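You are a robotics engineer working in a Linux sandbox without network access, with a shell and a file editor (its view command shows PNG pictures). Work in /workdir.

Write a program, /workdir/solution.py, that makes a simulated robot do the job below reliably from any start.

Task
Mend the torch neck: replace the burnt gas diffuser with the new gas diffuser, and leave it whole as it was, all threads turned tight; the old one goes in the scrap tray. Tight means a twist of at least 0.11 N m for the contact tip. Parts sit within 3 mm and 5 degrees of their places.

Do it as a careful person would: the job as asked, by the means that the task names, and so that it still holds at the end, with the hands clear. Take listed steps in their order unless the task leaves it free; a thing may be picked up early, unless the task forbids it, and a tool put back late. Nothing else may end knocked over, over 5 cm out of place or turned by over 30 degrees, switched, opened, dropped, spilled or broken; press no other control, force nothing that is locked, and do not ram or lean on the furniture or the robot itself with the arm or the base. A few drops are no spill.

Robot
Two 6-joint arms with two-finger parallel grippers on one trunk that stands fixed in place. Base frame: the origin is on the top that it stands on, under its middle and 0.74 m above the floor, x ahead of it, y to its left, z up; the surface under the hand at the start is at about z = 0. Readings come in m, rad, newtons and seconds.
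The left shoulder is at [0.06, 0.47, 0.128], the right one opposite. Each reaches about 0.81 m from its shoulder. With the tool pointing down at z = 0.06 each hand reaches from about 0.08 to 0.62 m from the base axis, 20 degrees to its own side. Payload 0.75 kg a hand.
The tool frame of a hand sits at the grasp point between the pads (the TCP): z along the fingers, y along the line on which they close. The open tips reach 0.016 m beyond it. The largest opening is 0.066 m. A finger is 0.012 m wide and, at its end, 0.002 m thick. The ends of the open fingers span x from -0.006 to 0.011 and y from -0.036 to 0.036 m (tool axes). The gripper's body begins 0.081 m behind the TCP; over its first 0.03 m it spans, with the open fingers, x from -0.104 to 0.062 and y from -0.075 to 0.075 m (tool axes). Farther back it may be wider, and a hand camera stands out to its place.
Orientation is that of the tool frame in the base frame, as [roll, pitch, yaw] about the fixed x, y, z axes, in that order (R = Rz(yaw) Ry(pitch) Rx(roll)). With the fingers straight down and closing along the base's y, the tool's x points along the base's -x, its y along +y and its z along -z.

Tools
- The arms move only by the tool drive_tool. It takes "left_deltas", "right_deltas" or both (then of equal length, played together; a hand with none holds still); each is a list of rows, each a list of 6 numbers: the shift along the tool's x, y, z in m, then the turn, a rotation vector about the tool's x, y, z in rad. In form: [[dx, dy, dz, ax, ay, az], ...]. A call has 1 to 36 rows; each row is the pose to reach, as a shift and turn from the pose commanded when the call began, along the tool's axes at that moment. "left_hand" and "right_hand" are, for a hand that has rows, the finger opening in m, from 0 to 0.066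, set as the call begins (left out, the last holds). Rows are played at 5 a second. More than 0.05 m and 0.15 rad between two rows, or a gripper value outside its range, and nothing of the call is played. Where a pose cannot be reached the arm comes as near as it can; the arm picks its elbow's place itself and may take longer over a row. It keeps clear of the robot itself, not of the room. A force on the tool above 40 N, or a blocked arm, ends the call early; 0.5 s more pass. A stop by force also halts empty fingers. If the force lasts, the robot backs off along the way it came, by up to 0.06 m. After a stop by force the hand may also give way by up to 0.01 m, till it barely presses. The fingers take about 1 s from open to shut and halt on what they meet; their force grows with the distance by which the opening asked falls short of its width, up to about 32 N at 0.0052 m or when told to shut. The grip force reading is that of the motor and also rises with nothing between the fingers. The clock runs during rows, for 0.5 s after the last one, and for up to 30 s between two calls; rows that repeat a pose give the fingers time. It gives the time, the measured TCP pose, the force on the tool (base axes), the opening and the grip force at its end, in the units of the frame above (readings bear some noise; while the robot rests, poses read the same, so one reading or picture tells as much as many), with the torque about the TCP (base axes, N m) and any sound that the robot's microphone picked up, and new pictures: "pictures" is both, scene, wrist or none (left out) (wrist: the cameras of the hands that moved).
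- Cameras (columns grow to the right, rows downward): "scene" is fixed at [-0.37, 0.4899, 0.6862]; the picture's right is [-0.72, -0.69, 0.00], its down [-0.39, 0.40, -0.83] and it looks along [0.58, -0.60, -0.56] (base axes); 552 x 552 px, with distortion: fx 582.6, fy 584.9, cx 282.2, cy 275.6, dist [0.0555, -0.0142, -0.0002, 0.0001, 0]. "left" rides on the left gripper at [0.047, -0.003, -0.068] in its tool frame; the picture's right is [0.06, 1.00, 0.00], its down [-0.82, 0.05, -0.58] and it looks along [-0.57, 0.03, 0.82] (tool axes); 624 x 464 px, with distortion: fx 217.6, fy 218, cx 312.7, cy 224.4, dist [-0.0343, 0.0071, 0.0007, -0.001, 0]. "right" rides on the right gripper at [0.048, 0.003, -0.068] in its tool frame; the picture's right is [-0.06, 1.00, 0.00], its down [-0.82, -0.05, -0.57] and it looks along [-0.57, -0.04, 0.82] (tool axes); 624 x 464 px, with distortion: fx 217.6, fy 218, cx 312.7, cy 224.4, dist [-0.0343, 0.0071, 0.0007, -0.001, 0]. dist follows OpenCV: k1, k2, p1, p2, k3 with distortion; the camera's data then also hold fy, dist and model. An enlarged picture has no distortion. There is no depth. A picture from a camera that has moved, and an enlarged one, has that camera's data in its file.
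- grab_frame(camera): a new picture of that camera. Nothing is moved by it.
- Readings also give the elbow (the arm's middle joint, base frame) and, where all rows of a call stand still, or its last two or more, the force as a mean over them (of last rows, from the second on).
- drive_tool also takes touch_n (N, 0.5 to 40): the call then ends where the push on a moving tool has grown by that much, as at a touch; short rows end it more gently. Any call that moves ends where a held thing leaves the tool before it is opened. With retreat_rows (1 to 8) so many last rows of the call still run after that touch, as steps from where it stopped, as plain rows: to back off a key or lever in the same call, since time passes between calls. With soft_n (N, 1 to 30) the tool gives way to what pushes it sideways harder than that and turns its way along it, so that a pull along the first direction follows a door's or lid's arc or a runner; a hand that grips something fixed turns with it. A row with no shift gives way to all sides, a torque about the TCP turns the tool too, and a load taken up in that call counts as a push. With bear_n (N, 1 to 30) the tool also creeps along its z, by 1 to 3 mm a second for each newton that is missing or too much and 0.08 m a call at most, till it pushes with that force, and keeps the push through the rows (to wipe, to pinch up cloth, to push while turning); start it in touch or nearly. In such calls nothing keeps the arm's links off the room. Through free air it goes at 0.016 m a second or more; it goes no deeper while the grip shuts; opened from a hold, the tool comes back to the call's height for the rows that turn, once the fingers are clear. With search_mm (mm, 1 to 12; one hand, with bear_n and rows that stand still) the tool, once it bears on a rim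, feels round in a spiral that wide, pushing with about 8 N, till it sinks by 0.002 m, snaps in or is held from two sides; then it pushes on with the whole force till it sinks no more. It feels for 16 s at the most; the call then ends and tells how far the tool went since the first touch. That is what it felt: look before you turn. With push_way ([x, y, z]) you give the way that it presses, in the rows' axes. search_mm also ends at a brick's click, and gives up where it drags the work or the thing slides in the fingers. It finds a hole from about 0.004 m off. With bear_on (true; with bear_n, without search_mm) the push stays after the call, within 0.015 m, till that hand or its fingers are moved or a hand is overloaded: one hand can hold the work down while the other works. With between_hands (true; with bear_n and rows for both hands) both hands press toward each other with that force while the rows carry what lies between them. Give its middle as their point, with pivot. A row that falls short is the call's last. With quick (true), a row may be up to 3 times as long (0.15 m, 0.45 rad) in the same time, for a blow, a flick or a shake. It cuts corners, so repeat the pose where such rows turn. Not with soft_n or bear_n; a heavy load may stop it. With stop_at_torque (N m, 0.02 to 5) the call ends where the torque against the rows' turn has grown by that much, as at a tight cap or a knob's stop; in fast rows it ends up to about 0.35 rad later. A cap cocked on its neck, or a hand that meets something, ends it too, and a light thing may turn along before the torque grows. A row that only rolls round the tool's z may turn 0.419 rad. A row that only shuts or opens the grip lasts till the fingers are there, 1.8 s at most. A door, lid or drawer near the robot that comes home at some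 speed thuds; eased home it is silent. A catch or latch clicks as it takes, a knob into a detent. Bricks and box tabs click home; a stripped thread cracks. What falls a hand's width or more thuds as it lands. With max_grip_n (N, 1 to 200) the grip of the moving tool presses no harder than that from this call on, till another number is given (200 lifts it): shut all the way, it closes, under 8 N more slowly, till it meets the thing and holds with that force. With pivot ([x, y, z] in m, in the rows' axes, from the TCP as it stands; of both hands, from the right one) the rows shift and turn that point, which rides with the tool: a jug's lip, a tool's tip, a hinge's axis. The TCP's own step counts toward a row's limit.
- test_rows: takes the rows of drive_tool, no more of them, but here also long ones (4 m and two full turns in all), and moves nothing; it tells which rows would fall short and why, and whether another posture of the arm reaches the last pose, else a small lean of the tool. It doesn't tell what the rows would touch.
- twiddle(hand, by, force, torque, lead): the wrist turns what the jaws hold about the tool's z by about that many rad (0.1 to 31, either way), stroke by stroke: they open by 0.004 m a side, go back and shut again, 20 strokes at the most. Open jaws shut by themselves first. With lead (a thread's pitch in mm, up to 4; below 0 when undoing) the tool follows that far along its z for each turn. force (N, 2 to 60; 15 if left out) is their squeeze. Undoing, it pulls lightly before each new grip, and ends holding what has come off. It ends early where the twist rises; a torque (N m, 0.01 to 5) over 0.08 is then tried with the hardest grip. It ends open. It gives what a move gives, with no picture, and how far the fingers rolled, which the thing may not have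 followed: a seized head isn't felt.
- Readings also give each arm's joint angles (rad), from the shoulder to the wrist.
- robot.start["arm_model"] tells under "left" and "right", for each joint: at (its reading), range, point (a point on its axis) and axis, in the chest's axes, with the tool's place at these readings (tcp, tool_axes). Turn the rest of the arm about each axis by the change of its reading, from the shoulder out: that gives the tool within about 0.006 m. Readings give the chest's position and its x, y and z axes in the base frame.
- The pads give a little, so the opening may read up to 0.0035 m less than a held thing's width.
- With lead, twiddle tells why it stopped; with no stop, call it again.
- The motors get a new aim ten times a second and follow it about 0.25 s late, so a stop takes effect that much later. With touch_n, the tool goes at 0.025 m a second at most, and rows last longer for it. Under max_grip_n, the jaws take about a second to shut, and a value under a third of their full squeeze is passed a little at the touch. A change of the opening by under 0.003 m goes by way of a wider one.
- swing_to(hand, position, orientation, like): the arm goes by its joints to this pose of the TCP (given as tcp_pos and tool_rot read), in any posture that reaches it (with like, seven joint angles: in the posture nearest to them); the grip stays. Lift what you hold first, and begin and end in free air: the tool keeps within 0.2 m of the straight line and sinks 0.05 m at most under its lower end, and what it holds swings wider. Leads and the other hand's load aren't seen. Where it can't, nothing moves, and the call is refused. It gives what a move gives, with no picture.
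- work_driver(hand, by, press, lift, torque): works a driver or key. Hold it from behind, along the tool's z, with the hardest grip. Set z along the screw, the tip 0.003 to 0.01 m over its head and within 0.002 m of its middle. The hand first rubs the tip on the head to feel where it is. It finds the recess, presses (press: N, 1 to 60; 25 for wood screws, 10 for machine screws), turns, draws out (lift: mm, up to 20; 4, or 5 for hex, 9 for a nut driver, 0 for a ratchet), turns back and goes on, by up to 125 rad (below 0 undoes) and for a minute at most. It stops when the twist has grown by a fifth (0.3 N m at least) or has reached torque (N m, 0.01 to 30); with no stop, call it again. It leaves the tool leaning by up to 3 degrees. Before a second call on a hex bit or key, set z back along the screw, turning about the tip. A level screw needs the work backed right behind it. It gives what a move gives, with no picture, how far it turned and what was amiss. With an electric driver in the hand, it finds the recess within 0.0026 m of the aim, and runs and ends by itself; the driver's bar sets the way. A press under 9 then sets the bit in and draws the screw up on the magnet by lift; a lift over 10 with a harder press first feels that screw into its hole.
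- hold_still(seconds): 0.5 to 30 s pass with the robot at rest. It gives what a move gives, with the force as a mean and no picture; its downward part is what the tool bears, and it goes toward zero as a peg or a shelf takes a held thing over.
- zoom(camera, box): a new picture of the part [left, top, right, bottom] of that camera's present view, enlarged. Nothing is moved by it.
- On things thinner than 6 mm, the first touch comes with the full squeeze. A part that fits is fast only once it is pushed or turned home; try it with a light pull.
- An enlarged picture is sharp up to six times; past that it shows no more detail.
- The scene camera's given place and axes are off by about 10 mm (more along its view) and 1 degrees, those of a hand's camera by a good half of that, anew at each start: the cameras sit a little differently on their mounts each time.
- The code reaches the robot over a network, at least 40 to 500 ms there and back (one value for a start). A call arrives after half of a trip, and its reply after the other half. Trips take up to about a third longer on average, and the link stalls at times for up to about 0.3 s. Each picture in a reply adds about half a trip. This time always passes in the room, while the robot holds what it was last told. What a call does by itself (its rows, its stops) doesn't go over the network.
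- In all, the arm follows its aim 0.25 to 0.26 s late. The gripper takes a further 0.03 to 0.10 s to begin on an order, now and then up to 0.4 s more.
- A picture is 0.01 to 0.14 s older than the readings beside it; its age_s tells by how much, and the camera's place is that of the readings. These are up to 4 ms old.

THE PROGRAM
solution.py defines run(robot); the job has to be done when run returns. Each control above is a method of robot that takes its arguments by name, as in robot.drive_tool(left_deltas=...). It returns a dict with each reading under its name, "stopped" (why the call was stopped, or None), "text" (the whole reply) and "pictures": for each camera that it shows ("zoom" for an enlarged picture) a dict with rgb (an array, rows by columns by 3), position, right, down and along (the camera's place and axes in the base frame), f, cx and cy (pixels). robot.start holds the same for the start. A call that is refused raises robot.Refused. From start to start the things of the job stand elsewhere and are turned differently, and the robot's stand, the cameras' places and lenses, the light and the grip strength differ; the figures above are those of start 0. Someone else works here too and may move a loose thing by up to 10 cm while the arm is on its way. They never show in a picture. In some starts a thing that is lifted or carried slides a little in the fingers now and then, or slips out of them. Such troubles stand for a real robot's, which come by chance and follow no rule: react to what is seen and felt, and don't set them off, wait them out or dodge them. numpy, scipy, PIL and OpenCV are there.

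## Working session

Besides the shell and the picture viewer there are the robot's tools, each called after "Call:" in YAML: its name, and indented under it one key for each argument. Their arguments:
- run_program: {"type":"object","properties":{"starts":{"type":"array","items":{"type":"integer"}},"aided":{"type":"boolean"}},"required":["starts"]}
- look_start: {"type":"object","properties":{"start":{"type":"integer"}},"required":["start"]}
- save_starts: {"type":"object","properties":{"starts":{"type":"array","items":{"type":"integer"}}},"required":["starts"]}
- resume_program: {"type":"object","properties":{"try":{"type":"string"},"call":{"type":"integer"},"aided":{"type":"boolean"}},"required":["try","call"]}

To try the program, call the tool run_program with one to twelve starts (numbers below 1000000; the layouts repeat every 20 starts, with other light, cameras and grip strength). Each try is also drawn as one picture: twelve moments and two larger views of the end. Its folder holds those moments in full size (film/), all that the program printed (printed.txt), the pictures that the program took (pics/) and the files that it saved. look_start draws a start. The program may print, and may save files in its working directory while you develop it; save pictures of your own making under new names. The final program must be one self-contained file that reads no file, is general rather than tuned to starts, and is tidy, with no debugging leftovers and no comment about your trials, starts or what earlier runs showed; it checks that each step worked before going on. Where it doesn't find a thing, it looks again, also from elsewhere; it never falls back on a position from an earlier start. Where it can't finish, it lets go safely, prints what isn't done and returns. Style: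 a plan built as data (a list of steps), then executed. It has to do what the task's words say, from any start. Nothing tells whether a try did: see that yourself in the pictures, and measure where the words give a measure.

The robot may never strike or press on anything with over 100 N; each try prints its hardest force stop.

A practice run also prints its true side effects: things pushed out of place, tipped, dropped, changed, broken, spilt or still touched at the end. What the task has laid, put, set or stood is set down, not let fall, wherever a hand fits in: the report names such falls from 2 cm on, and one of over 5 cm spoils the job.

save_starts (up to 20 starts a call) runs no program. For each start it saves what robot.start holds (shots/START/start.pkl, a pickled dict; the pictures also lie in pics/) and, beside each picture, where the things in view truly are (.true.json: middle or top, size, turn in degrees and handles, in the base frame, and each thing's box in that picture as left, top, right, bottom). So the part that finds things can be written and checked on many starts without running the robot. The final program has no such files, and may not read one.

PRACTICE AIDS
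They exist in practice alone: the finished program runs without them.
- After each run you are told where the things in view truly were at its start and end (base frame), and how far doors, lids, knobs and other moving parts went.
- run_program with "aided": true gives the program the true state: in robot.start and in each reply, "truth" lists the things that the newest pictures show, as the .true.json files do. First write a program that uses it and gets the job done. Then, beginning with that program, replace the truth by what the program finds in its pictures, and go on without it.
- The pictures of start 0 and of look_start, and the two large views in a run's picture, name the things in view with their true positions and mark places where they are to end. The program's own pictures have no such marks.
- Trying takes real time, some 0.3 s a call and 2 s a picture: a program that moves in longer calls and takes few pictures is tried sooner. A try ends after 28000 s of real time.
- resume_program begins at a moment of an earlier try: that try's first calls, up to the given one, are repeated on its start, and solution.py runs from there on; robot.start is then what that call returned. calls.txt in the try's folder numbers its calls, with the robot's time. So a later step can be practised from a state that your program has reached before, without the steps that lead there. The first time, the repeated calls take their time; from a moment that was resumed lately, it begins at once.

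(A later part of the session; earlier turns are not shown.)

Call:
run_program:
  starts: [2,20,21,23,24,26,27,29]

```text
start 2: the program ran to its end; ended at 920 s after 508 calls; force stops 0; side effects: none; picture: runs/049_start2/film.png
truly, at the start (base frame, m): gas diffuser middle [0.118, -0.215, 0.012], turned 131.0 degrees; contact tip middle [0.29, -0.01, 0.187], turned -90.0 degrees; gas shroud middle [0.29, -0.01, 0.171], turned -90.0 degrees; scrap tray top [0.254, 0.243, 0.004], turned -106.0 degrees; scrap tray middle [0.254, 0.243, 0.015], turned -106.0 degrees; tip block middle [0.357, -0.241, 0.01], turned -83.0 degrees; clipboard middle [0.57, -0.45, 0.009], turned -86.0 degrees
truly, at the end (base frame, m): gas diffuser middle [0.29, -0.01, 0.162], turned 159.0 degrees; contact tip middle [0.29, -0.01, 0.187], turned 128.0 degrees; gas shroud middle [0.29, -0.01, 0.171], turned -90.0 degrees; burnt gas diffuser middle [0.267, 0.239, 0.016], turned -46.0 degrees; scrap tray top [0.256, 0.241, 0.004], turned -106.0 degrees; scrap tray middle [0.256, 0.241, 0.015], turned -106.0 degrees; tip block middle [0.357, -0.241, 0.01], turned -83.0 degrees; clipboard middle [0.57, -0.45, 0.009], turned -86.0 degrees
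[371]   twists [0.    0.028 0.047 0.052 0.075 0.069 0.09  0.097 0.094 0.109 0.108 0.101 0.133 0.033] friction 0.039 19.9
[445]   twists [0.    0.104 0.127 0.153 0.129 0.105 0.141 0.155 0.113 0.12  0.119 0.116 0.121 0.052] friction 0.039 19.9
[508]DONE 509 cpu 23

start 20: the program ran to its end; ended at 729 s after 410 calls; force stops 0; side effects: none; picture: runs/049_start20/film.png
truly, at the start (base frame, m): gas diffuser middle [0.087, 0.031, 0.012], turned 157.0 degrees; contact tip middle [0.19, -0.06, 0.187], turned -90.0 degrees; gas shroud middle [0.19, -0.06, 0.171], turned -90.0 degrees; scrap tray top [0.14, 0.156, 0.004], turned -63.0 degrees; clipboard middle [0.47, -0.5, 0.009], turned -86.0 degrees; tip block middle [0.189, -0.285, 0.01], turned -92.0 degrees
truly, at the end (base frame, m): gas diffuser middle [0.191, -0.06, 0.162], turned 140.0 degrees; contact tip middle [0.19, -0.06, 0.187], turned 131.0 degrees; gas shroud middle [0.19, -0.06, 0.171], turned -113.0 degrees; burnt gas diffuser middle [0.143, 0.159, 0.016], turned -168.0 degrees; scrap tray top [0.14, 0.155, 0.004], turned -63.0 degrees; tip block middle [0.189, -0.285, 0.01], turned -92.0 degrees; scrap tray middle [0.14, 0.155, 0.015], turned -63.0 degrees; clipboard middle [0.47, -0.5, 0.009], turned -86.0 degrees; leaflet middle [0.368, -0.056, 0.133], turned -95.0 degrees
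[166]  trouble: the new diffuser is not where it was
[353]   twists [0.    0.069 0.077 0.098 0.124 0.122 0.143 0.189] friction 0.022 33.2
[410]DONE 411 cpu 24

start 21: the program ran to its end; ended at 778 s after 370 calls; force stops 0; side effects: none; picture: runs/049_start21/film.png
truly, at the start (base frame, m): gas diffuser middle [0.17, -0.079, 0.012], turned -43.0 degrees; contact tip middle [0.24, -0.06, 0.187], turned -90.0 degrees; gas shroud middle [0.24, -0.06, 0.171], turned -90.0 degrees; scrap tray top [0.164, 0.15, 0.004], turned -83.0 degrees; tip block middle [0.124, -0.232, 0.01], turned -55.0 degrees; leaflet middle [0.535, -0.04, 0.133], turned -82.0 degrees
truly, at the end (base frame, m): gas diffuser middle [0.24, -0.061, 0.162], turned -81.0 degrees; contact tip middle [0.24, -0.06, 0.187], turned 132.0 degrees; gas shroud middle [0.24, -0.06, 0.171], turned -180.0 degrees; burnt gas diffuser middle [0.161, 0.153, 0.016], turned -6.0 degrees; scrap tray top [0.165, 0.149, 0.004], turned -83.0 degrees; tip block middle [0.124, -0.232, 0.01], turned -55.0 degrees; scrap tray middle [0.165, 0.149, 0.015], turned -83.0 degrees; clipboard middle [0.52, -0.5, 0.009], turned -86.0 degrees
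[309]   twists [0.    0.112 0.13  0.197] friction 0.016 32.9
[370]DONE 371 cpu 23

start 23: the program ran to its end; ended at 764 s after 404 calls; force stops 0; side effects: none; picture: runs/049_start23/film.png
truly, at the start (base frame, m): gas diffuser middle [0.195, -0.118, 0.012], turned -118.0 degrees; contact tip middle [0.24, -0.06, 0.187], turned -90.0 degrees; gas shroud middle [0.24, -0.06, 0.171], turned -90.0 degrees; scrap tray top [0.234, 0.196, 0.004], turned -97.0 degrees; clipboard middle [0.52, -0.5, 0.009], turned -86.0 degrees; scrap tray middle [0.234, 0.196, 0.015], turned -97.0 degrees; leaflet middle [0.427, -0.129, 0.133], turned -89.0 degrees
truly, at the end (base frame, m): gas diffuser middle [0.24, -0.061, 0.162], turned 177.0 degrees; contact tip middle [0.24, -0.06, 0.187], turned 129.0 degrees; gas shroud middle [0.24, -0.06, 0.171], turned -31.0 degrees; burnt gas diffuser middle [0.229, 0.195, 0.016], turned -37.0 degrees; scrap tray top [0.234, 0.195, 0.004], turned -97.0 degrees; tip block middle [0.061, -0.279, 0.01], turned -114.0 degrees; scrap tray middle [0.234, 0.195, 0.015], turned -97.0 degrees; leaflet middle [0.427, -0.129, 0.133], turned -89.0 degrees; clipboard middle [0.52, -0.5, 0.009], turned -86.0 degrees
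[341]   twists [0.    0.064 0.074 0.115 0.103 0.162 0.174 0.211] friction 0.03 32.9
[404]DONE 405 cpu 22

start 24: the program crashed; ended at 728 s after 486 calls; force stops 0; side effects: tn tip is still touched; picture: runs/049_start24/film.png
truly, at the start (base frame, m): gas diffuser middle [0.167, -0.071, 0.012], turned 136.0 degrees; contact tip middle [0.19, 0.04, 0.187], turned -90.0 degrees; gas shroud middle [0.19, 0.04, 0.171], turned -90.0 degrees; scrap tray top [0.074, 0.166, 0.004], turned -130.0 degrees; clipboard middle [0.47, -0.4, 0.009], turned -86.0 degrees; scrap tray middle [0.074, 0.166, 0.015], turned -130.0 degrees; leaflet middle [0.482, -0.041, 0.133], turned -93.0 degrees
truly, at the end (base frame, m): gas diffuser middle [0.191, 0.04, 0.162], turned 180.0 degrees; contact tip middle [0.176, 0.032, 0.204], turned 149.0 degrees; gas shroud middle [0.244, -0.188, 0.039], turned 155.0 degrees; burnt gas diffuser middle [0.307, 0.115, 0.012], turned -60.0 degrees; scrap tray top [0.074, 0.166, 0.004], turned -130.0 degrees; scrap tray middle [0.074, 0.166, 0.015], turned -130.0 degrees; tip block middle [0.068, -0.115, 0.01], turned -63.0 degrees; clipboard middle [0.47, -0.4, 0.009], turned -86.0 degrees; leaflet middle [0.482, -0.041, 0.133], turned -93.0 degrees
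ceback (most recent call last):
  File "<frozen runpy>", line 203, in _run_module_as_main
  File "<frozen runpy>", line 88, in _run_code
  File "solution.py", line 3, in run
    def run(robot): dev_run(robot)
                    ~~~~~~~^^^^^^^
  File "/workdir/dev/core.py", line 70, in dev_run
    if not attempt(lambda: step(job,*map(job.world.parts.get,names)),robot,6):
           ~~~~~~~^^^^^^^^^^^^^^^^^^^^^^^^^^^^^^^^^^^^^^^^^^^^^^^^^^^^^^^^^^^
  File "/workdir/src/j_plan.py", line 156, in attempt
    action()
    ~~~~~~^^
  File "/workdir/dev/core.py", line 70, in <lambda>
    if not attempt(lambda: step(job,*map(job.world.parts.get,names)),robot,6):
                           ~~~~^^^^^^^^^^^^^^^^^^^^^^^^^^^^^^^^^^^^^
  File "/workdir/src/j_plan.py", line 113, in screw_in
    self.start_thread(self.holder(tip))
    ~~~~~~~~~~~~~~~~~^^^^^^^^^^^^^^^^^^
  File "/workdir/src/i_skills.py", line 337, in start_thread
    self.insert(arm, inverse(seat) @ self.stroke_range(arm, seat)[1] @ UPRIGHT_HOLD, THREAD_START)
    ~~~~~~~~~~~^^^^^^^^^^^^^^^^^^^^^^^^^^^^^^^^^^^^^^^^^^^^^^^^^^^^^^^^^^^^^^^^^^^^^^^^^^^^^^^^^^^
  File "/workdir/src/i_skills.py", line 226, in insert
    self.foot_height(arm)
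    ~~~~~~~~~~~~~~~~^^^^^
  File "/workdir/src/i_skills.py", line 210, in foot_height
    self.eyes.fix(arm, Eyes.NEAR, np.clip((arm.pose @ arm.in_hand)[2, 3] - 0.013, 0.115, 0.16))
    ~~~~~~~~~~~~~^^^^^^^^^^^^^^^^^^^^^^^^^^^^^^^^^^^^^^^^^^^^^^^^^^^^^^^^^^^^^^^^^^^^^^^^^^^^^^
  File "/workdir/src/h_eyes.py", line 80, in fix
    fit = Fit(views, world.torch_shape(), world.torch, arm.pose, np.repeat(doubt, 3), self.load(arm))
  File "/workdir/src/d_fit.py", line 186, in __init__
    starts = self.search() if search else [np.zeros(6)]
             ~~~~~~~~~~~^^
  File "/workdir/src/d_fit.py", line 219, in search
    noise = np.linalg.cholesky(np.linalg.inv(4 * metric / scale ** 2 + 2 * np.eye(6)))
    r = gufunc(a, signature=signature)
    raise LinAlgError("Matrix is not positive definite")
numpy.linalg.LinAlgError: Matrix is not positive definite

start 26: the program ran to its end; ended at 722 s after 445 calls; force stops 0; side effects: none; picture: runs/049_start26/film.png
truly, at the start (base frame, m): gas diffuser middle [0.185, -0.097, 0.012], turned -70.0 degrees; contact tip middle [0.19, -0.01, 0.187], turned -90.0 degrees; gas shroud middle [0.19, -0.01, 0.171], turned -90.0 degrees; clipboard middle [0.47, -0.45, 0.009], turned -86.0 degrees; leaflet middle [0.417, -0.001, 0.133], turned -103.0 degrees; tip block middle [0.136, -0.289, 0.01], turned -75.0 degrees; scrap tray middle [0.089, 0.209, 0.015], turned -59.0 degrees
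truly, at the end (base frame, m): gas diffuser middle [0.19, -0.01, 0.162], turned -146.0 degrees; contact tip middle [0.19, -0.01, 0.187], turned 128.0 degrees; gas shroud middle [0.19, -0.01, 0.171], turned 90.0 degrees; burnt gas diffuser middle [0.089, 0.213, 0.016], turned -165.0 degrees; tip block middle [0.136, -0.289, 0.01], turned -75.0 degrees; scrap tray middle [0.089, 0.208, 0.015], turned -59.0 degrees; clipboard middle [0.47, -0.45, 0.009], turned -86.0 degrees; leaflet middle [0.417, -0.001, 0.133], turned -103.0 degrees
[156]   ROUTE spare -0.00341023946239917
[365]   twists [0.    0.035 0.047 0.088 0.101 0.156 0.147 0.148 0.129 0.142 0.157 0.149 0.164 0.161] friction 0.041 24.8
[384]   twists [0.    0.134 0.189] friction 0.041 25.1
[445]DONE 446 cpu 26

start 27: the program ran to its end; ended at 986 s after 566 calls; force stops 0; side effects: none; picture: runs/049_start27/film.png
truly, at the start (base frame, m): gas diffuser middle [0.301, 0.107, 0.012], turned -116.0 degrees; gas shroud middle [0.24, 0.04, 0.171], turned -90.0 degrees; scrap tray top [0.148, 0.288, 0.004], turned -101.0 degrees; scrap tray middle [0.148, 0.288, 0.015], turned -101.0 degrees; leaflet middle [0.469, 0.087, 0.133], turned -78.0 degrees; clipboard middle [0.52, -0.4, 0.009], turned -86.0 degrees
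truly, at the end (base frame, m): gas shroud middle [0.24, 0.04, 0.171], turned 90.0 degrees; burnt gas diffuser middle [0.148, 0.288, 0.016], turned -147.0 degrees; scrap tray top [0.148, 0.288, 0.004], turned -101.0 degrees; scrap tray middle [0.148, 0.288, 0.015], turned -101.0 degrees; tip block middle [0.222, -0.108, 0.01], turned -81.0 degrees; clipboard middle [0.52, -0.4, 0.009], turned -86.0 degrees; leaflet middle [0.469, 0.087, 0.133], turned -78.0 degrees
[165]  trouble: the burnt diffuser is not to be seen in the fingers
[399]   twists [0.    0.058 0.099 0.113 0.119 0.129 0.17  0.155 0.146 0.148 0.143 0.127 0.127 0.104] friction 0.039 27.1
[423]   twists [0.    0.14  0.169 0.184] friction 0.039 26.7
[566]DONE 567 cpu 32

start 29: the program ran to its end; ended at 781 s after 501 calls; force stops 4, the hardest at 56 N; side effects: none; picture: runs/049_start29/film.png
truly, at the start (base frame, m): gas diffuser middle [0.199, -0.113, 0.012], turned 75.0 degrees; contact tip middle [0.34, -0.06, 0.187], turned -90.0 degrees; gas shroud middle [0.34, -0.06, 0.171], turned -90.0 degrees; scrap tray top [0.294, 0.186, 0.004], turned -72.0 degrees; tip block middle [0.177, -0.24, 0.01], turned -97.0 degrees; leaflet middle [0.552, 0.007, 0.133], turned -73.0 degrees; scrap tray middle [0.294, 0.186, 0.015], turned -72.0 degrees
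truly, at the end (base frame, m): gas diffuser middle [0.34, -0.061, 0.162], turned 90.0 degrees; contact tip middle [0.059, -0.243, 0.007], turned -12.0 degrees; gas shroud middle [0.065, -0.176, 0.039], turned -152.0 degrees; burnt gas diffuser middle [0.289, 0.183, 0.016], turned -24.0 degrees; scrap tray top [0.295, 0.185, 0.004], turned -72.0 degrees; tip block middle [0.177, -0.24, 0.01], turned -97.0 degrees; scrap tray middle [0.295, 0.185, 0.015], turned -72.0 degrees; clipboard middle [0.62, -0.5, 0.009], turned -86.0 degrees
[278]   STOP right stopped in row 2 (right hand): the force on the tool passed its limit at 40 N (the reading
[386]   STOP right stopped in row 2 (right hand): the force on the tool passed its limit at 40 N (the reading
[415]   STOP right stopped in row 2 (right hand): the force on the tool passed its limit at 40 N (the reading
[455]  trouble: the tip does not go on
[459]  trouble: the right camera does not show the torch clearly
[463]  trouble: the right camera does not show the torch clearly
[467]  trouble: the right camera does not show the torch clearly
[471]  trouble: the right camera does not show the torch clearly
[475]  trouble: the right camera does not show the torch clearly
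[486]  trouble: there is nothing under the tip
[486]   ROUTE spare -0.0021899735460620406
[493]   STOP right stopped in row 3 (right hand): the force on the tool passed its limit at 56 N (the reading
[499]  trouble: the tip does not stand
[501]NOT DONE screw the contact tip in tight
```

```bash
cd /workdir; for s in 24 29; do sed -n '/== 3/,/== 4/p' runs/049_start$s/dbg.txt | tail -5 | cut -c1-100;  sed -n '/== 6/,$p' runs/049_start$s/dbg.txt | cut -c1-100 | head -27; echo; done
```

```text
   pulled [-0.219 -0.318  8.315] 0.0127 [-2.9 10.9 -6.6] None
  [108] grip l sup 0.84/93 x -2.3 0.0 -0.0 0.2 0.5 -0.1
  [109] fix l sup 0.68/215 x 1.8 -0.2 -0.4 -0.6 -0.1 -0.1
   foot [ -0.198   0.139 184.965] [-5.3 14.8 -7.3]
== 4 take the burnt diffuser off (call 110, cpu 9)
== 6 screw the contact tip in tight (call 189, cpu 14)
  [194] grip l sup 0.81/93 x 0.1 -0.0 0.2 0.2 -0.2 0.1
  [196] fix l sup 0.67/602 x -0.1 -0.6 0.7 -0.3 0.1 0.2
  [199] grip l sup 0.79/93 x 0.2 -0.0 0.0 -0.1 0.1 0.1
  [200] fix l sup 0.58/202 x -0.3 0.1 -0.1 0.1 -0.1 -0.0
   foot [ -0.335  -0.583 182.204] [  7.  -18.4   5.7]
  [212] grip l sup 0.82/93 x -0.3 -0.0 -0.5 -0.0 0.1 0.0
  [213] fix l sup 0.51/167 x -0.4 -0.8 1.6 -0.4 0.2 0.3
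   foot [ -0.794   0.21  172.498] [  7.4 -16.7   9.9]
  [224] grip l sup 0.81/93 x 0.1 0.0 0.0 -0.0 -0.0 -0.0
  [225] fix l sup 0.52/174 x -0.1 -0.2 0.3 -0.1 0.0 0.2
   foot [ -0.8     0.22  172.828] [ 1.6 -3.1 14.5]
  [236] grip l sup 0.84/93 x -0.1 0.4 -0.1 -0.1 0.0 0.0
  [237] fix l sup 0.49/176 x 0.2 0.1 0.1 -0.0 0.0 0.1
   foot [ -0.482  -0.051 172.751] [-0.4 -9.2 11.3]
  [248] grip l sup 0.83/93 x 0.0 -0.2 0.2 0.1 -0.0 0.0
  [249] fix l sup 0.51/172 x -0.4 -0.0 0.3 -0.0 -0.0 0.0
   foot [ -0.893  -0.211 173.248] [ 1.3 -4.9 12. ]
  [258] grip l sup 0.82/93 x -0.1 0.1 0.1 -0.1 -0.0 0.0
  [259] fix l sup 0.51/175 x 0.1 0.0 -0.2 -0.0 0.0 0.0
   foot [ -0.762  -0.106 173.162] [  1.  -11.2  12.3]
  [269] grip l sup 0.85/94 x -0.2 -0.3 -0.1 0.0 -0.1 0.1
  [270] fix l sup 0.51/176 x 0.3 -0.3 -0.0 0.0 0.0 0.0
   foot [ -0.664   0.032 172.984] [  0.4 -10.5  15.5]
  [279] grip l sup 0.83/93 x 0.3 0.1 0.1 0.0 -0.2 -0.0
  [280] fix l sup 0.49/226 x -0.2 0.6 0.0 -0.0 -0.0 0.1
   foot [  0.48   -0.878 187.453] [-4.2 14.7 -7.7]

   pulled [-0.536  0.285  7.395] 0.0127 [-15.3 -21.  -11.9] None
  [124] grip r sup 0.78/92 x 0.1 -0.9 -0.1 0.5 -0.1 -0.3
  [125] fix r sup 0.68/210 x 1.7 0.1 -0.1 -0.3 0.2 0.0
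   foot [ -0.922  -0.109 182.626] [-15.2 -21.6 -11.5]
== 4 take the burnt diffuser off (call 126, cpu 9)
== 6 screw the contact tip in tight (call 209, cpu 13)
  [214] grip r sup 0.84/93 x -0.0 -0.2 0.2 -0.3 -0.3 -0.1
  [216] fix r sup 0.65/566 x 0.3 0.1 -0.5 -0.1 -0.1 0.1
  [219] grip r sup 0.82/93 x -0.2 -0.1 -0.4 -0.1 0.2 -0.0
  [220] fix r sup 0.52/200 x 0.2 -0.3 0.8 0.0 -0.0 0.1
   foot [ -0.299   0.943 180.491] [17.6 24.5  9.2]
  [228] grip r sup 0.86/93 x 0.3 0.3 0.3 0.8 0.2 -0.2
  [229] fix r sup 0.51/181 x -0.2 0.6 2.3 0.3 -0.2 0.0
   foot [  0.272   0.33  173.329] [14.6 23.1 13. ]
  [240] grip r sup 0.83/90 x 0.1 -0.3 -0.1 0.9 0.1 -0.2
  [241] fix r sup 0.52/182 x -0.6 -0.3 1.2 0.1 0.1 -0.1
   foot [  0.645   0.079 174.265] [ 6.9 11.2 19.5]
  [251] grip r sup 0.83/89 x 0.0 -0.1 0.5 0.7 -0.0 -0.1
  [252] fix r sup 0.51/182 x 0.3 0.2 -0.7 -0.1 -0.0 0.0
   foot [  0.379   0.284 173.781] [ 8.4 11.1 10.8]
  [261] grip r sup 0.83/89 x 0.1 -0.0 0.3 0.6 0.1 -0.1
  [262] fix r sup 0.49/182 x -0.1 -0.1 -0.2 -0.0 0.0 0.1
   foot [  0.353   0.232 173.673] [17.6 24.6 21.5]
  [271] grip r sup 0.84/89 x -0.0 0.1 -0.2 0.3 0.1 0.1
  [272] fix r sup 0.50/181 x 0.0 0.1 0.2 0.0 0.0 -0.0
   foot [  0.362   0.25  173.612] [14.5 21.2 21.3]
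   STOP right stopped in row 2 (right hand): the force on the tool passed its limit at 40 N (the rea
  [281] grip r sup 0.83/90 x 0.0 -0.0 0.2 0.4 0.1 0.0
  [282] fix r sup 0.49/180 x -0.1 -0.0 -0.2 0.0 0.0 -0.1
   foot [  0.281   0.212 173.485] [ 1.7  1.2 10. ]
  [291] grip r sup 0.77/92 x -0.2 0.5 -0.9 -1.9 0.5 0.5
  [292] fix r sup 0.54/196 x 0.0 0.0 -1.7 -0.2 0.2 -0.1
```

```bash
cd /workdir && ls src dev && wc -l src/*.py && cat src/i_skills.py
```

```text
dev:
G1.pkl
__pycache__
a.png
ba.py
ba2.py
build.py
core.py
corr.pkl
ctl0.py
devsol.py
ds.py
exp_side.py
fb.py
fits1.pkl
g1.py
g2.py
g3.py
g4.py
g5.py
g6.py
g7.py
kin.py
lib.py
m.py
m0.png
m12.png
m18.png
m6.png
mont.py
mounts.pkl
o.py
plan20.py
plot.py
pulltest.py
pw.py
stats.py
sv.py
t.py
tab.py
tq.py
tq2.py
tq3.py
tqlib.py
truths.pkl
tx.py
v.py
vis0.py

src:
a_math.py
b_arm.py
c_solid.py
d_fit.py
e_parts.py
f_colour.py
g_world.py
h_eyes.py
i_skills.py
j_plan.py
   78 src/a_math.py
  233 src/b_arm.py
   49 src/c_solid.py
  240 src/d_fit.py
   97 src/e_parts.py
   76 src/f_colour.py
  175 src/g_world.py
  187 src/h_eyes.py
  387 src/i_skills.py
  171 src/j_plan.py
 1693 total


# ---------------------------------------------------------------- skills

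ENTRY = 0.174       # height of a part's foot where the tight fit on the torch begins
PITCH = 0.00125     # of the tip's thread
THREAD_START = 0.1707    # height of the tip's foot when it stands on the thread
SNUG, TIGHT, AMPLE = 0.08, 0.12, 0.18    # N m: the tip is seated; is surely tight; needs no more
DOWN = spin(Y, np.pi)
UPRIGHT_HOLD = DOWN @ shift(-0.028 * Z) @ spin(Z, np.pi / 6)    # the tip on the wrist's roll axis, gripped narrowest


class Skills:
    """What the arms can do with the parts."""

    def __init__(self, robot):
        self.arms = [Arm(robot, side) for side in ('left', 'right')]
        self.world = World(self.arms)
        self.eyes = Eyes(robot, self.world)
        self.tip_arm = None

    # ---- moving about

    def travel(self, arm, pose, without=None):
        arm.follow(list(self.world.route(arm, arm.joints_for(pose), without)))
        self.check_hold(arm)
        if arm.stopped:
            raise Trouble(f'the {arm.side} arm was stopped on its way: {arm.stopped}')

    def rest(self, *arms):
        for arm in arms:
            pose = shift([0.23, 0.41 * arm.sign, 0.14]) @ spin(Z, -0.33 * arm.sign) @ DOWN
            if norm(arm.pose[:3, 3] - pose[:3, 3]) > 0.04:
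                self.travel(arm, pose)

    def other(self, arm):
        return self.arms[arm is self.arms[0]]

    def holder(self, part):
        return next((arm for arm in self.arms if arm.held is part), None)

    def check_hold(self, arm):
        part = arm.held
        if part and arm.width < 0.005:
            arm.held = None
            arm.fingers(part.opening)
            arm.line(above(arm.pose, 0.025))
            raise Trouble(f'the {part.name} has slipped out of the fingers')

    # ---- finding things

    def survey(self):
        views = []
        for x in (0.26, 0.08):
            for arm in self.arms:
                arm.line(shift([x, 0.14 * arm.sign, 0.335]) @ DOWN, step=0.03)
            for arm in self.arms:
                if arm.mount is arm.given_mount:
                    self.eyes.calibrate(arm)
                views.append(self.eyes.look(arm))
        self.eyes.map_table(views)
        new = self.world.parts['new diffuser']
        for arm, view in zip(self.arms, views[2:]):
            arm.correct(view.pose @ inverse(arm.pose @ arm.mount))
            if new.pose is None:
                self.eyes.spot(arm, new, view)
        self.rest(*self.arms)

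    def look_outs(self):
        """Takes the hands to one look-out after another, and gives the arm each time."""
        for x, y in ((0.26, 0.14), (0.1, 0.14), (0.26, 0.03), (0.14, 0.27), (0.36, 0.25)):
            for arm in sorted(self.arms, key=lambda arm: arm.held is not None):
                self.rest(self.other(arm))
                self.travel(arm, shift([x, y * arm.sign, 0.32]) @ DOWN)
                yield arm

    def search(self, part):
        if not any(self.eyes.spot(arm, part) for arm in self.look_outs()):
            raise Trouble(f'the {part.name} is not to be found')

    def search_tray(self):
        if not any(self.eyes.sight_tray(arm, True) for arm in self.look_outs()):
            raise Trouble('the scrap tray is not to be found')

    # ---- choosing grasps and places

    def best_grasp(self, arm, part, target=None, pose=None):
        """The mark, the tool's pose and the hold for picking a part up, if it then has to go to a target."""
        holds = np.array([hold(part, tilt) for tilt in TILTS])
        tools, marks = stances(self.world, arm, part, part.pose if pose is None else pose, holds)
        if target is not None:
            marks = np.minimum(marks, stances(self.world, arm, part, target, holds)[1].max(1, keepdims=True)) + 0.1 * marks
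        marks = marks * np.interp(np.degrees(TILTS), [-60, -15, 0, 25, 45, 60], [0.3, 0.6, 0.8, 1, 1, 0.8])[:, None]
        best = np.unravel_index(marks.argmax(), marks.shape)
        return marks[best], tools[best], holds[best[0]]

    def free_place(self, part, arms):
        """A bare place on the table, out of the way, that suits these arms."""
        places = np.array([(x, y, 0) for x in np.arange(0.06, 0.42, 0.03) for y in np.arange(-0.3, 0.31, 0.03)])
        room = union(self.world.things(part))(places + 0.02 * Z)
        keep = (room > 0.045) & self.eyes.bare(self.eyes.overview, places, 0.03)
        best = (0, None)
        for place, gap in zip(places[keep], room[keep]):
            mark = np.interp(gap, [0, 0.1], [0.3, 1]) * np.interp(abs(place[1]), [0, 0.18, 0.3], [0.8, 1, 0.9])
            for arm in arms:
                if mark > best[0]:
                    ways = [arm.in_hand] if arm.held is part else [hold(part, tilt) for tilt in np.radians([25, 35, 45])]
                    mark *= max(stances(self.world, arm, part, shift(place), np.array(ways))[1].max(), 0)
            best = max(best, (mark, shift(place)), key=lambda entry: entry[0])
        if best[1] is None:
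            raise Trouble(f'no room to stand the {part.name}')
        return best[1]

    def marks(self, arm, pose):
        """How well the held part gets to that pose, for each turn about its own axis."""
        return stances(self.world, arm, arm.held, pose, arm.in_hand[None])[1][0]

    def heading(self, arm, pose):
        marks = self.marks(arm, pose)
        if marks.max() <= 0:
            raise Trouble(f'the {arm.side} arm cannot get the {arm.held.name} there')
        return spin(Z, HEADINGS[marks.argmax()])

    # ---- picking up and setting down

    def close_on(self, arm, part, in_hand):
        arm.fingers(0.0)
        if abs(arm.width - 2 * part.radius + 0.001) > 0.0035:
            arm.fingers(part.opening)
            arm.line(above(arm.pose, part.rise))
            raise Trouble(f'the fingers did not close on the {part.name}')
        arm.held, arm.in_hand, part.pose = part, in_hand, None

    def pick(self, arm, part, target=None):
        """Takes a part from the table or off the torch."""
        self.rest(self.other(arm))
        mark, tool, in_hand = self.best_grasp(arm, part, target)
        if mark <= 0:
            raise Trouble(f'the {arm.side} arm cannot get at the {part.name}')
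        grasp = inverse(part.pose) @ tool
        arm.fingers(part.opening)
        self.travel(arm, above(tool, part.rise))
        for height, doubt in ((0.012, Eyes.FAR), (0.0, Eyes.NEAR)):
            if part.mounted:
                self.eyes.fix(arm, doubt)
            elif not self.eyes.sight(arm, part, part.pose, doubt):
                part.pose = None
                self.eyes.spot(arm, part)
                arm.line(above(tool, part.rise + 0.01))
                raise Trouble(f'the {part.name} is not where it was')
            arm.settle(above(part.pose @ grasp, (arm.pose - part.pose @ grasp)[2, 3]), PAD, across=0.002, height=0.005, angle=0.03)
            arm.line(above(part.pose @ grasp, height))
        arm.settle(part.pose @ grasp, PAD, across=0.0012, angle=0.02)
        tool, mounted = part.pose @ grasp, part.mounted
        self.close_on(arm, part, inverse(arm.pose) @ part.pose)
        part.mounted, part.near_torch = False, mounted
        arm.line(above(tool, part.rise), step=0.005)
        self.check_hold(arm)
        self.eyes.check_grip(arm)

    def release(self, arm, pose):
        part = arm.held
        arm.relax()
        arm.fingers(part.opening)
        arm.held, part.pose = None, pose

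    def set_down(self, arm, place):
        """Stands the held part on the table or in the tray."""
        part = arm.held
        place = place @ self.heading(arm, place)
        self.travel(arm, above(place @ inverse(arm.in_hand), 0.045))
        self.eyes.check_grip(arm)
        if place[2, 3] == 0 and not self.eyes.still_bare(arm, place):
            self.world.strays.append(drum(place, 0.03, 0.03))
            raise Trouble(f'something stands where the {part.name} was to go')
        tool = place @ inverse(arm.in_hand)
        arm.line(above(tool, 0.018))
        if arm.lower(above(tool, -0.02), arm.in_hand[:3, 3]) < 0.001:
            arm.line(above(tool, 0.04))
            raise Trouble(f'there is nothing under the {part.name}')
        self.check_hold(arm)
        arm.correct(shift(Z * (place - arm.pose @ arm.in_hand)[2, 3]))
        self.release(arm, shift((arm.pose @ arm.in_hand - place)[:3, 3]) @ place)
        part.near_torch = False
        arm.line(above(arm.pose, 0.015))
        stands = any(self.eyes.sight(arm, part, part.pose, doubt) for doubt in (Eyes.NEAR, Eyes.FAR))
        arm.line(above(arm.pose, part.rise - 0.015))
        if not stands:
            part.pose = None
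            raise Trouble(f'the {part.name} does not stand')

    def tray_floor(self):
        return above(self.world.places['tray'], 0.004)

    def put_in_tray(self, arm):
        for height in (0.13, 0.06):
            place = self.tray_floor() @ self.heading(arm, self.tray_floor())
            self.travel(arm, above(place @ inverse(arm.in_hand), height))
            if not (self.eyes.sight_tray(arm, False) or self.eyes.sight_tray(arm, True)):
                del self.world.places['tray']
                raise Trouble('the scrap tray is not where it was')
        self.set_down(arm, self.tray_floor())

    # ---- putting parts on the torch

    def foot_height(self, arm):
        """Measures how high the held part's foot is, and corrects the arm's pose by the torch below it."""
        self.check_hold(arm)
        self.eyes.check_grip(arm)
        self.eyes.fix(arm, Eyes.NEAR, np.clip((arm.pose @ arm.in_hand)[2, 3] - 0.013, 0.115, 0.16))
        print('   foot', (inverse(self.world.torch) @ arm.pose @ arm.in_hand)[:3, 3] * 1e3, arm.force) #dbg
        return (arm.pose @ arm.in_hand)[2, 3]

    def insert(self, arm, heading, depth):
        """Lowers the held part on the torch until its foot is at that height."""
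        part, eyes = arm.held, self.eyes
        at = lambda height: self.world.torch @ shift(Z * height) @ heading @ inverse(arm.in_hand)
        self.rest(self.other(arm))
        self.travel(arm, at(part.mouth + 0.025))
        part.near_torch = True
        eyes.check_grip(arm)
        eyes.fix(arm, Eyes.FAR)
        arm.settle(at(part.mouth + 0.02), arm.in_hand[:3, 3], across=0.0012, height=0.006)
        for _ in range(3):
            arm.line(at(ENTRY + 0.008), step=0.005)
            self.foot_height(arm)
            for _ in range(6):
                arm.lower(at(depth - 0.004), arm.in_hand[:3, 3])
                if self.foot_height(arm) < depth + 0.0015:
                    return
                arm.slide(at(depth), arm.in_hand[:3, 3])
        arm.line(at(part.mouth + 0.025))
        raise Trouble(f'the {part.name} does not go on')

    def put_on(self, arm):
        part, seat = arm.held, self.world.seat(arm.held)
        arm.sounds = ''
        self.insert(arm, self.heading(arm, seat), part.seat)
        for push in (8, 14, 20) if part.name == 'shroud' else ():
            if 'snap' not in arm.sounds:
                arm.lower(above(arm.pose, -0.01), arm.in_hand[:3, 3], push)
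        self.release(arm, seat)
        part.mounted = True
        arm.line(above(arm.pose, part.rise))
        self.eyes.fix(arm, Eyes.NEAR)
        self.eyes.measure(arm, part)

    # ---- the thread

    def stroke_range(self, arm, pose):
        """A mark for the best wrist stroke round the tip, the tool's pose where it begins, and its angle."""
        tip = self.world.parts['tip']
        tools = pose @ spin(Z, np.arange(6) * np.pi / 3) @ inverse(UPRIGHT_HOLD)
        options = []
        for tool, stroke in ((tool, k * np.pi / 3) for tool in tools for k in (1, 2, 3, 4)):
            sweep = arm.joints_for(above(tool, 0.03)) + np.outer(np.linspace(0, stroke, 16), np.eye(6)[5])
            ease = min(arm.chain.ease(sweep).min(), 10 * self.world.room(arm, sweep, tip.opening, tip).min())
            options.append((min(ease, 0.15) * stroke + 0.2 * ease, tool, stroke))
        return max(options, key=lambda option: option[0])

    def roll(self, arm, angle, rise=0.0, pace=0.3, **options):
        """Turns the hand about the tip's axis; a positive angle screws in."""
        axis = arm.in_hand if arm.held else UPRIGHT_HOLD
        shares = np.linspace(0, 1, min(int(abs(angle) / pace) + 2, 36))[1:]
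        arm.drive([axis @ shift(Z * rise * share) @ spin(Z, -angle * share) @ inverse(axis) for share in shares], **options)

    def turn_in(self, arm, angle, torque):
        """Screws in at an even pace; tells whether the twist has reached that torque."""
        self.roll(arm, angle, -PITCH * angle / (2 * np.pi), 0.025, stop_at_torque=torque)
        print('   turn', angle, torque, arm.stopped, arm.width) #dbg
        return 'torque' in (arm.stopped or '')

    def comes_out(self, arm):
        """Pulls lightly on the tip in the fingers and lifts it clear if it follows; tells whether it has."""
        before = arm.pose
        arm.line(above(before, 0.007), free=False)
        print('   pulled', (arm.pose - before)[:3, 3] * 1e3, arm.width, arm.force, arm.stopped) #dbg
        if (arm.pose - before)[2, 3] < 0.001:
            return False
        arm.line(above(before, 0.012), free=False)
        if self.foot_height(arm) < THREAD_START + 0.004:
            return False
        arm.line(above(before, 0.035), step=0.005)
        self.check_hold(arm)
        return True

    def reach_round_tip(self, arm, undo):
        """Brings the open fingers round the tip's flats. Gives the tool's pose there and the stroke."""
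        tip = self.world.parts['tip']
        self.rest(self.other(arm))
        arm.fingers(tip.opening)
        _, tool, stroke = self.stroke_range(arm, tip.pose)
        self.travel(arm, above(tool @ spin(Z, stroke / 2), 0.04))
        self.eyes.fix(arm, Eyes.FAR)
        self.eyes.measure(arm, tip)
        _, tool, stroke = self.stroke_range(arm, tip.pose)
        tool = tool @ spin(Z, stroke * undo)
        for height in (0.035, 0.012):
            arm.line(above(tool, height))
            self.eyes.fix(arm, Eyes.NEAR)
        return tool, stroke

    def grip_flats(self, arm, tool):
        tip = self.world.parts['tip']
        arm.line(tool)
        arm.settle(tool, across=0.0008, height=0.0025)
        arm.fingers(0.0)
        if not 0.0105 < arm.width < 0.017:
            arm.fingers(tip.opening)
            arm.line(above(tool, tip.rise))
            raise Trouble('the fingers did not close on the tip')

    def unscrew(self):
        """Turns the tip out, stroke by stroke, until it follows a light pull."""
        arm, tip = self.tip_arm, self.world.parts['tip']
        tool, stroke = self.reach_round_tip(arm, undo=True)
        rise = PITCH * stroke / (2 * np.pi)
        for _ in range(int(8 * PITCH / rise)):
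            self.grip_flats(arm, tool)
            self.roll(arm, -stroke, rise + 0.001)
            tool, pose = above(tool, rise), above(tip.pose, rise)
            if pose[2, 3] > THREAD_START + 0.3 * PITCH:
                arm.held, arm.in_hand, tip.pose, tip.mounted = tip, UPRIGHT_HOLD, None, False
                if self.comes_out(arm):
                    return
            arm.relax()
            arm.fingers(tip.opening)
            arm.held, tip.pose, tip.mounted = None, pose, True
            self.roll(arm, stroke)
        arm.line(above(tool, tip.rise))
        raise Trouble('the tip does not come out')

    def start_thread(self, arm):
        """Sets the held tip in its hole and gives it the first stroke."""
        tip, seat = arm.held, self.world.seat(arm.held)
        self.rest(self.other(arm))
        self.insert(arm, inverse(seat) @ self.stroke_range(arm, seat)[1] @ UPRIGHT_HOLD, THREAD_START)
        self.turn_in(arm, np.pi / 2, SNUG)
        across = (arm.pose @ arm.in_hand)[:3, 0]
        if self.comes_out(arm):
            raise Trouble('the thread has not caught')
        self.release(arm, above(on_table(*seat[:2, 3], np.arctan2(across[1], across[0])), THREAD_START))
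        tip.mounted = True
        arm.line(above(arm.pose, 0.035))

    def pull_tight(self, arm, friction):
        """Turns on in small steps until the twist is ample or the fingers ride over the tip's corners.
        Gives the greatest twist."""
        twists = [0.0]
        while len(twists) < 14 and twists[-1] < AMPLE:
            self.roll(arm, 0.05)
            twists.append(arm.twist() - friction)
        print('   twists', np.round(twists, 3), 'friction', round(friction, 3), arm.squeeze) #dbg
        return max(twists)

    def tighten(self):
        """Turns the tip in by whole strokes until it is snug, and then pulls it tight with a new grip."""
        arm, tip = self.tip_arm, self.world.parts['tip']
        tool, stroke = self.reach_round_tip(arm, undo=False)
        friction, twists, snug = 0.0, [], False
        for angle in (0.06, -0.06):
            self.roll(arm, angle)
            friction += np.sign(angle) * arm.twist() / 2
        for _ in range(int(12 * np.pi / stroke) + 4):
            self.grip_flats(arm, tool)
            before = arm.q[5]
            if snug:
                twists.append(self.pull_tight(arm, friction))
                snug = twists[-1] > SNUG
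                before += 0.3 * snug * (twists[-1] < AMPLE)     # what the fingers have slipped
            else:
                snug = self.turn_in(arm, stroke, SNUG)
            turned, stopped = arm.q[5] - before, arm.stopped
            arm.relax()
            arm.fingers(tip.opening)
            tip.pose = tip.pose @ shift(-Z * PITCH * turned / (2 * np.pi)) @ spin(Z, -turned)
            if snug or stopped:
                self.eyes.fix(arm, Eyes.NEAR)
                self.eyes.measure(arm, tip)
            print('   turned', turned, 'tip at', tip.pose[2, 3]) #dbg
            if max(twists, default=0) >= AMPLE or sum(twist > TIGHT for twist in twists) > 1:
                break
            _, tool, stroke = self.stroke_range(arm, tip.pose)
            self.roll(arm, arm.joints_for(tool)[5] - arm.q[5])
        arm.line(above(arm.pose, 0.04))
        if max(twists, default=0) < TIGHT:
            raise Trouble('the tip does not come tight')
```

```bash
cd /workdir && cat src/j_plan.py
```

```text
# ---------------------------------------------------------------- the job

class Job(Skills):
    """The steps of the job. Each goes on from the state that things are in, so it can be tried again."""
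    EASY = 0.33     # a grasp with a lower mark is used only where there is no other

    def free_arms(self):
        return [arm for arm in self.arms if arm.held is None]

    def view_torch(self, part):
        """Brings a hand to where its camera shows the part's seat, and gives that arm."""
        self.rest(*self.arms)
        seat = self.world.seat(part)
        (_, tool, _), arm = max(((self.best_grasp(arm, part, pose=seat), arm) for arm in self.free_arms() or self.arms),
                                key=lambda option: option[0][0])
        if arm.held is None:
            arm.fingers(0.05)
        self.travel(arm, above(tool, 0.06))
        self.eyes.fix(arm, Eyes.FAR)
        return arm

    def find(self, part):
        """Makes sure that it is known where a part is."""
        if self.holder(part):
            self.check_hold(self.holder(part))
        elif part.pose is None:
            if not (part.near_torch and self.eyes.on_torch(self.view_torch(part), part, self.world.seat(part))):
                self.search(part)

    def take(self, part, target=None):
        """Gives the arm that holds the part; it is picked up by the arm that gets it to the target best."""
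        self.find(part)
        if not self.holder(part):
            self.rest(*self.arms)
            mark, arm = max(((self.best_grasp(arm, part, target)[0], arm) for arm in self.free_arms()), key=lambda o: o[0])
            if target is not None and mark < 0.12:
                return self.take(part)
            self.pick(arm, part, target)
        return self.holder(part)

    def fetch(self, part, target):
        """Gives an arm that holds the part so that it gets to the target, if need be by way of the table."""
        arm = self.take(part, target)
        if self.marks(arm, target).max() <= 0:
            self.set_down(arm, self.free_place(part, self.free_arms() + [arm]))
            arm = self.take(part, target)
        return arm

    def is_home(self, part):
        return part.mounted and part.pose[2, 3] < part.seat + 0.0018

    def is_scrapped(self, part):
        return part.pose is not None and self.world.in_tray(part.pose[:3, 3])

    # ---- steps

    def stand_aside(self, part):
        self.find(part)
        if part.mounted or self.holder(part):
            arm = self.take(part)
            self.set_down(arm, self.free_place(part, [arm]))

    def share_work(self, tip, new):
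        """One arm is to work the tip and keep it, while the other changes the diffuser."""
        self.rest(*self.arms)
        self.tip_arm = max(self.arms[::-1], key=lambda arm: round(self.stroke_range(arm, tip.pose)[0], 2))
        self.bring_near(new, self.EASY)

    def bring_near(self, part, least):
        """Lets the tip's arm hand a part over by way of the table if the other arm cannot get at it."""
        self.find(part)
        helper, seat = self.other(self.tip_arm), self.world.seat(part)
        if self.tip_arm.held is part or (part.pose is not None and self.best_grasp(helper, part, seat)[0] < least):
            if self.tip_arm.held not in (None, part):
                self.start_thread(self.tip_arm)
            if self.tip_arm.held is None:
                self.pick(self.tip_arm, part)
            self.set_down(self.tip_arm, self.free_place(part, self.arms))

    def take_tip_out(self, tip):
        self.find(tip)
        if tip.mounted:
            self.unscrew()

    def take_off(self, part):
        """Takes a part off the torch, straight to the scrap tray if the free arm reaches that."""
        self.find(part)
        if part.mounted or self.holder(part):
            tray = self.tray_floor() if 'tray' in self.world.places else None
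            arm = self.take(part, tray)
            if tray is not None and self.marks(arm, tray).max() > 0.1:
                self.put_in_tray(arm)
            else:
                self.set_down(arm, self.free_place(part, self.arms))

    def change_in(self, part, tip):
        self.bring_near(part, 0.05)
        self.take_tip_out(tip)
        self.mount(part)

    def mount(self, part):
        self.find(part)
        if not self.is_home(part):
            self.put_on(self.fetch(part, self.world.seat(part)))
        if not self.is_home(part):
            raise Trouble(f'the {part.name} is not home')

    def screw_in(self, tip):
        self.find(tip)
        if self.holder(tip):
            self.start_thread(self.holder(tip))
        if not tip.mounted:
            raise Trouble('the tip lies on the table')
        self.tighten()
        if not self.is_home(tip):
            self.unscrew()
            raise Trouble('the tip binds before it is home')

    def scrap(self, part):
        self.find(part)
        if not self.is_scrapped(part):
            if 'tray' not in self.world.places:
                self.search_tray()
            self.put_in_tray(self.fetch(part, self.tray_floor()))

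    def clear_hands(self):
        self.rest(*self.arms)

    def let_go(self):
        """Sets down what the hands hold and takes them out of the way, as far as that can be done."""
        for arm in self.arms:
            for move in (lambda: arm.held and self.set_down(arm, self.free_place(arm.held, [arm])), lambda: self.rest(arm)):
                attempt(move, arm.robot, 2)


PLAN = [
    ('look the table over', Job.survey),
    ('take the shroud off and stand it aside', Job.stand_aside, 'shroud'),
    ('get the new diffuser within reach', Job.share_work, 'tip', 'new diffuser'),
    ('unscrew the contact tip', Job.take_tip_out, 'tip'),
    ('take the burnt diffuser off', Job.take_off, 'burnt diffuser'),
    ('put the new diffuser on', Job.change_in, 'new diffuser', 'tip'),
    ('screw the contact tip in tight', Job.screw_in, 'tip'),
    ('put the shroud on', Job.mount, 'shroud'),
    ('see the burnt diffuser into the scrap tray', Job.scrap, 'burnt diffuser'),
    ('take the hands clear', Job.clear_hands),
]


def attempt(action, robot, tries):
    """Tries something until it works, so many times at the most; tells whether it has."""
    for _ in range(tries):
        try:
            action()
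            return True
        except (Trouble, robot.Refused) as trouble:
            print('  trouble:', trouble)
    return False


def run(robot):
    job = Job(robot)
    for index, (words, step, *names) in enumerate(PLAN):
        print(words)
        if not attempt(lambda: step(job, *map(job.world.parts.get, names)), robot, 6):
            job.let_go()
            print('Not done:', '; '.join(entry[0] for entry in PLAN[index:]))
            return
    print('Done: the torch neck is whole with its new diffuser, and the burnt one is in the scrap tray.')
```

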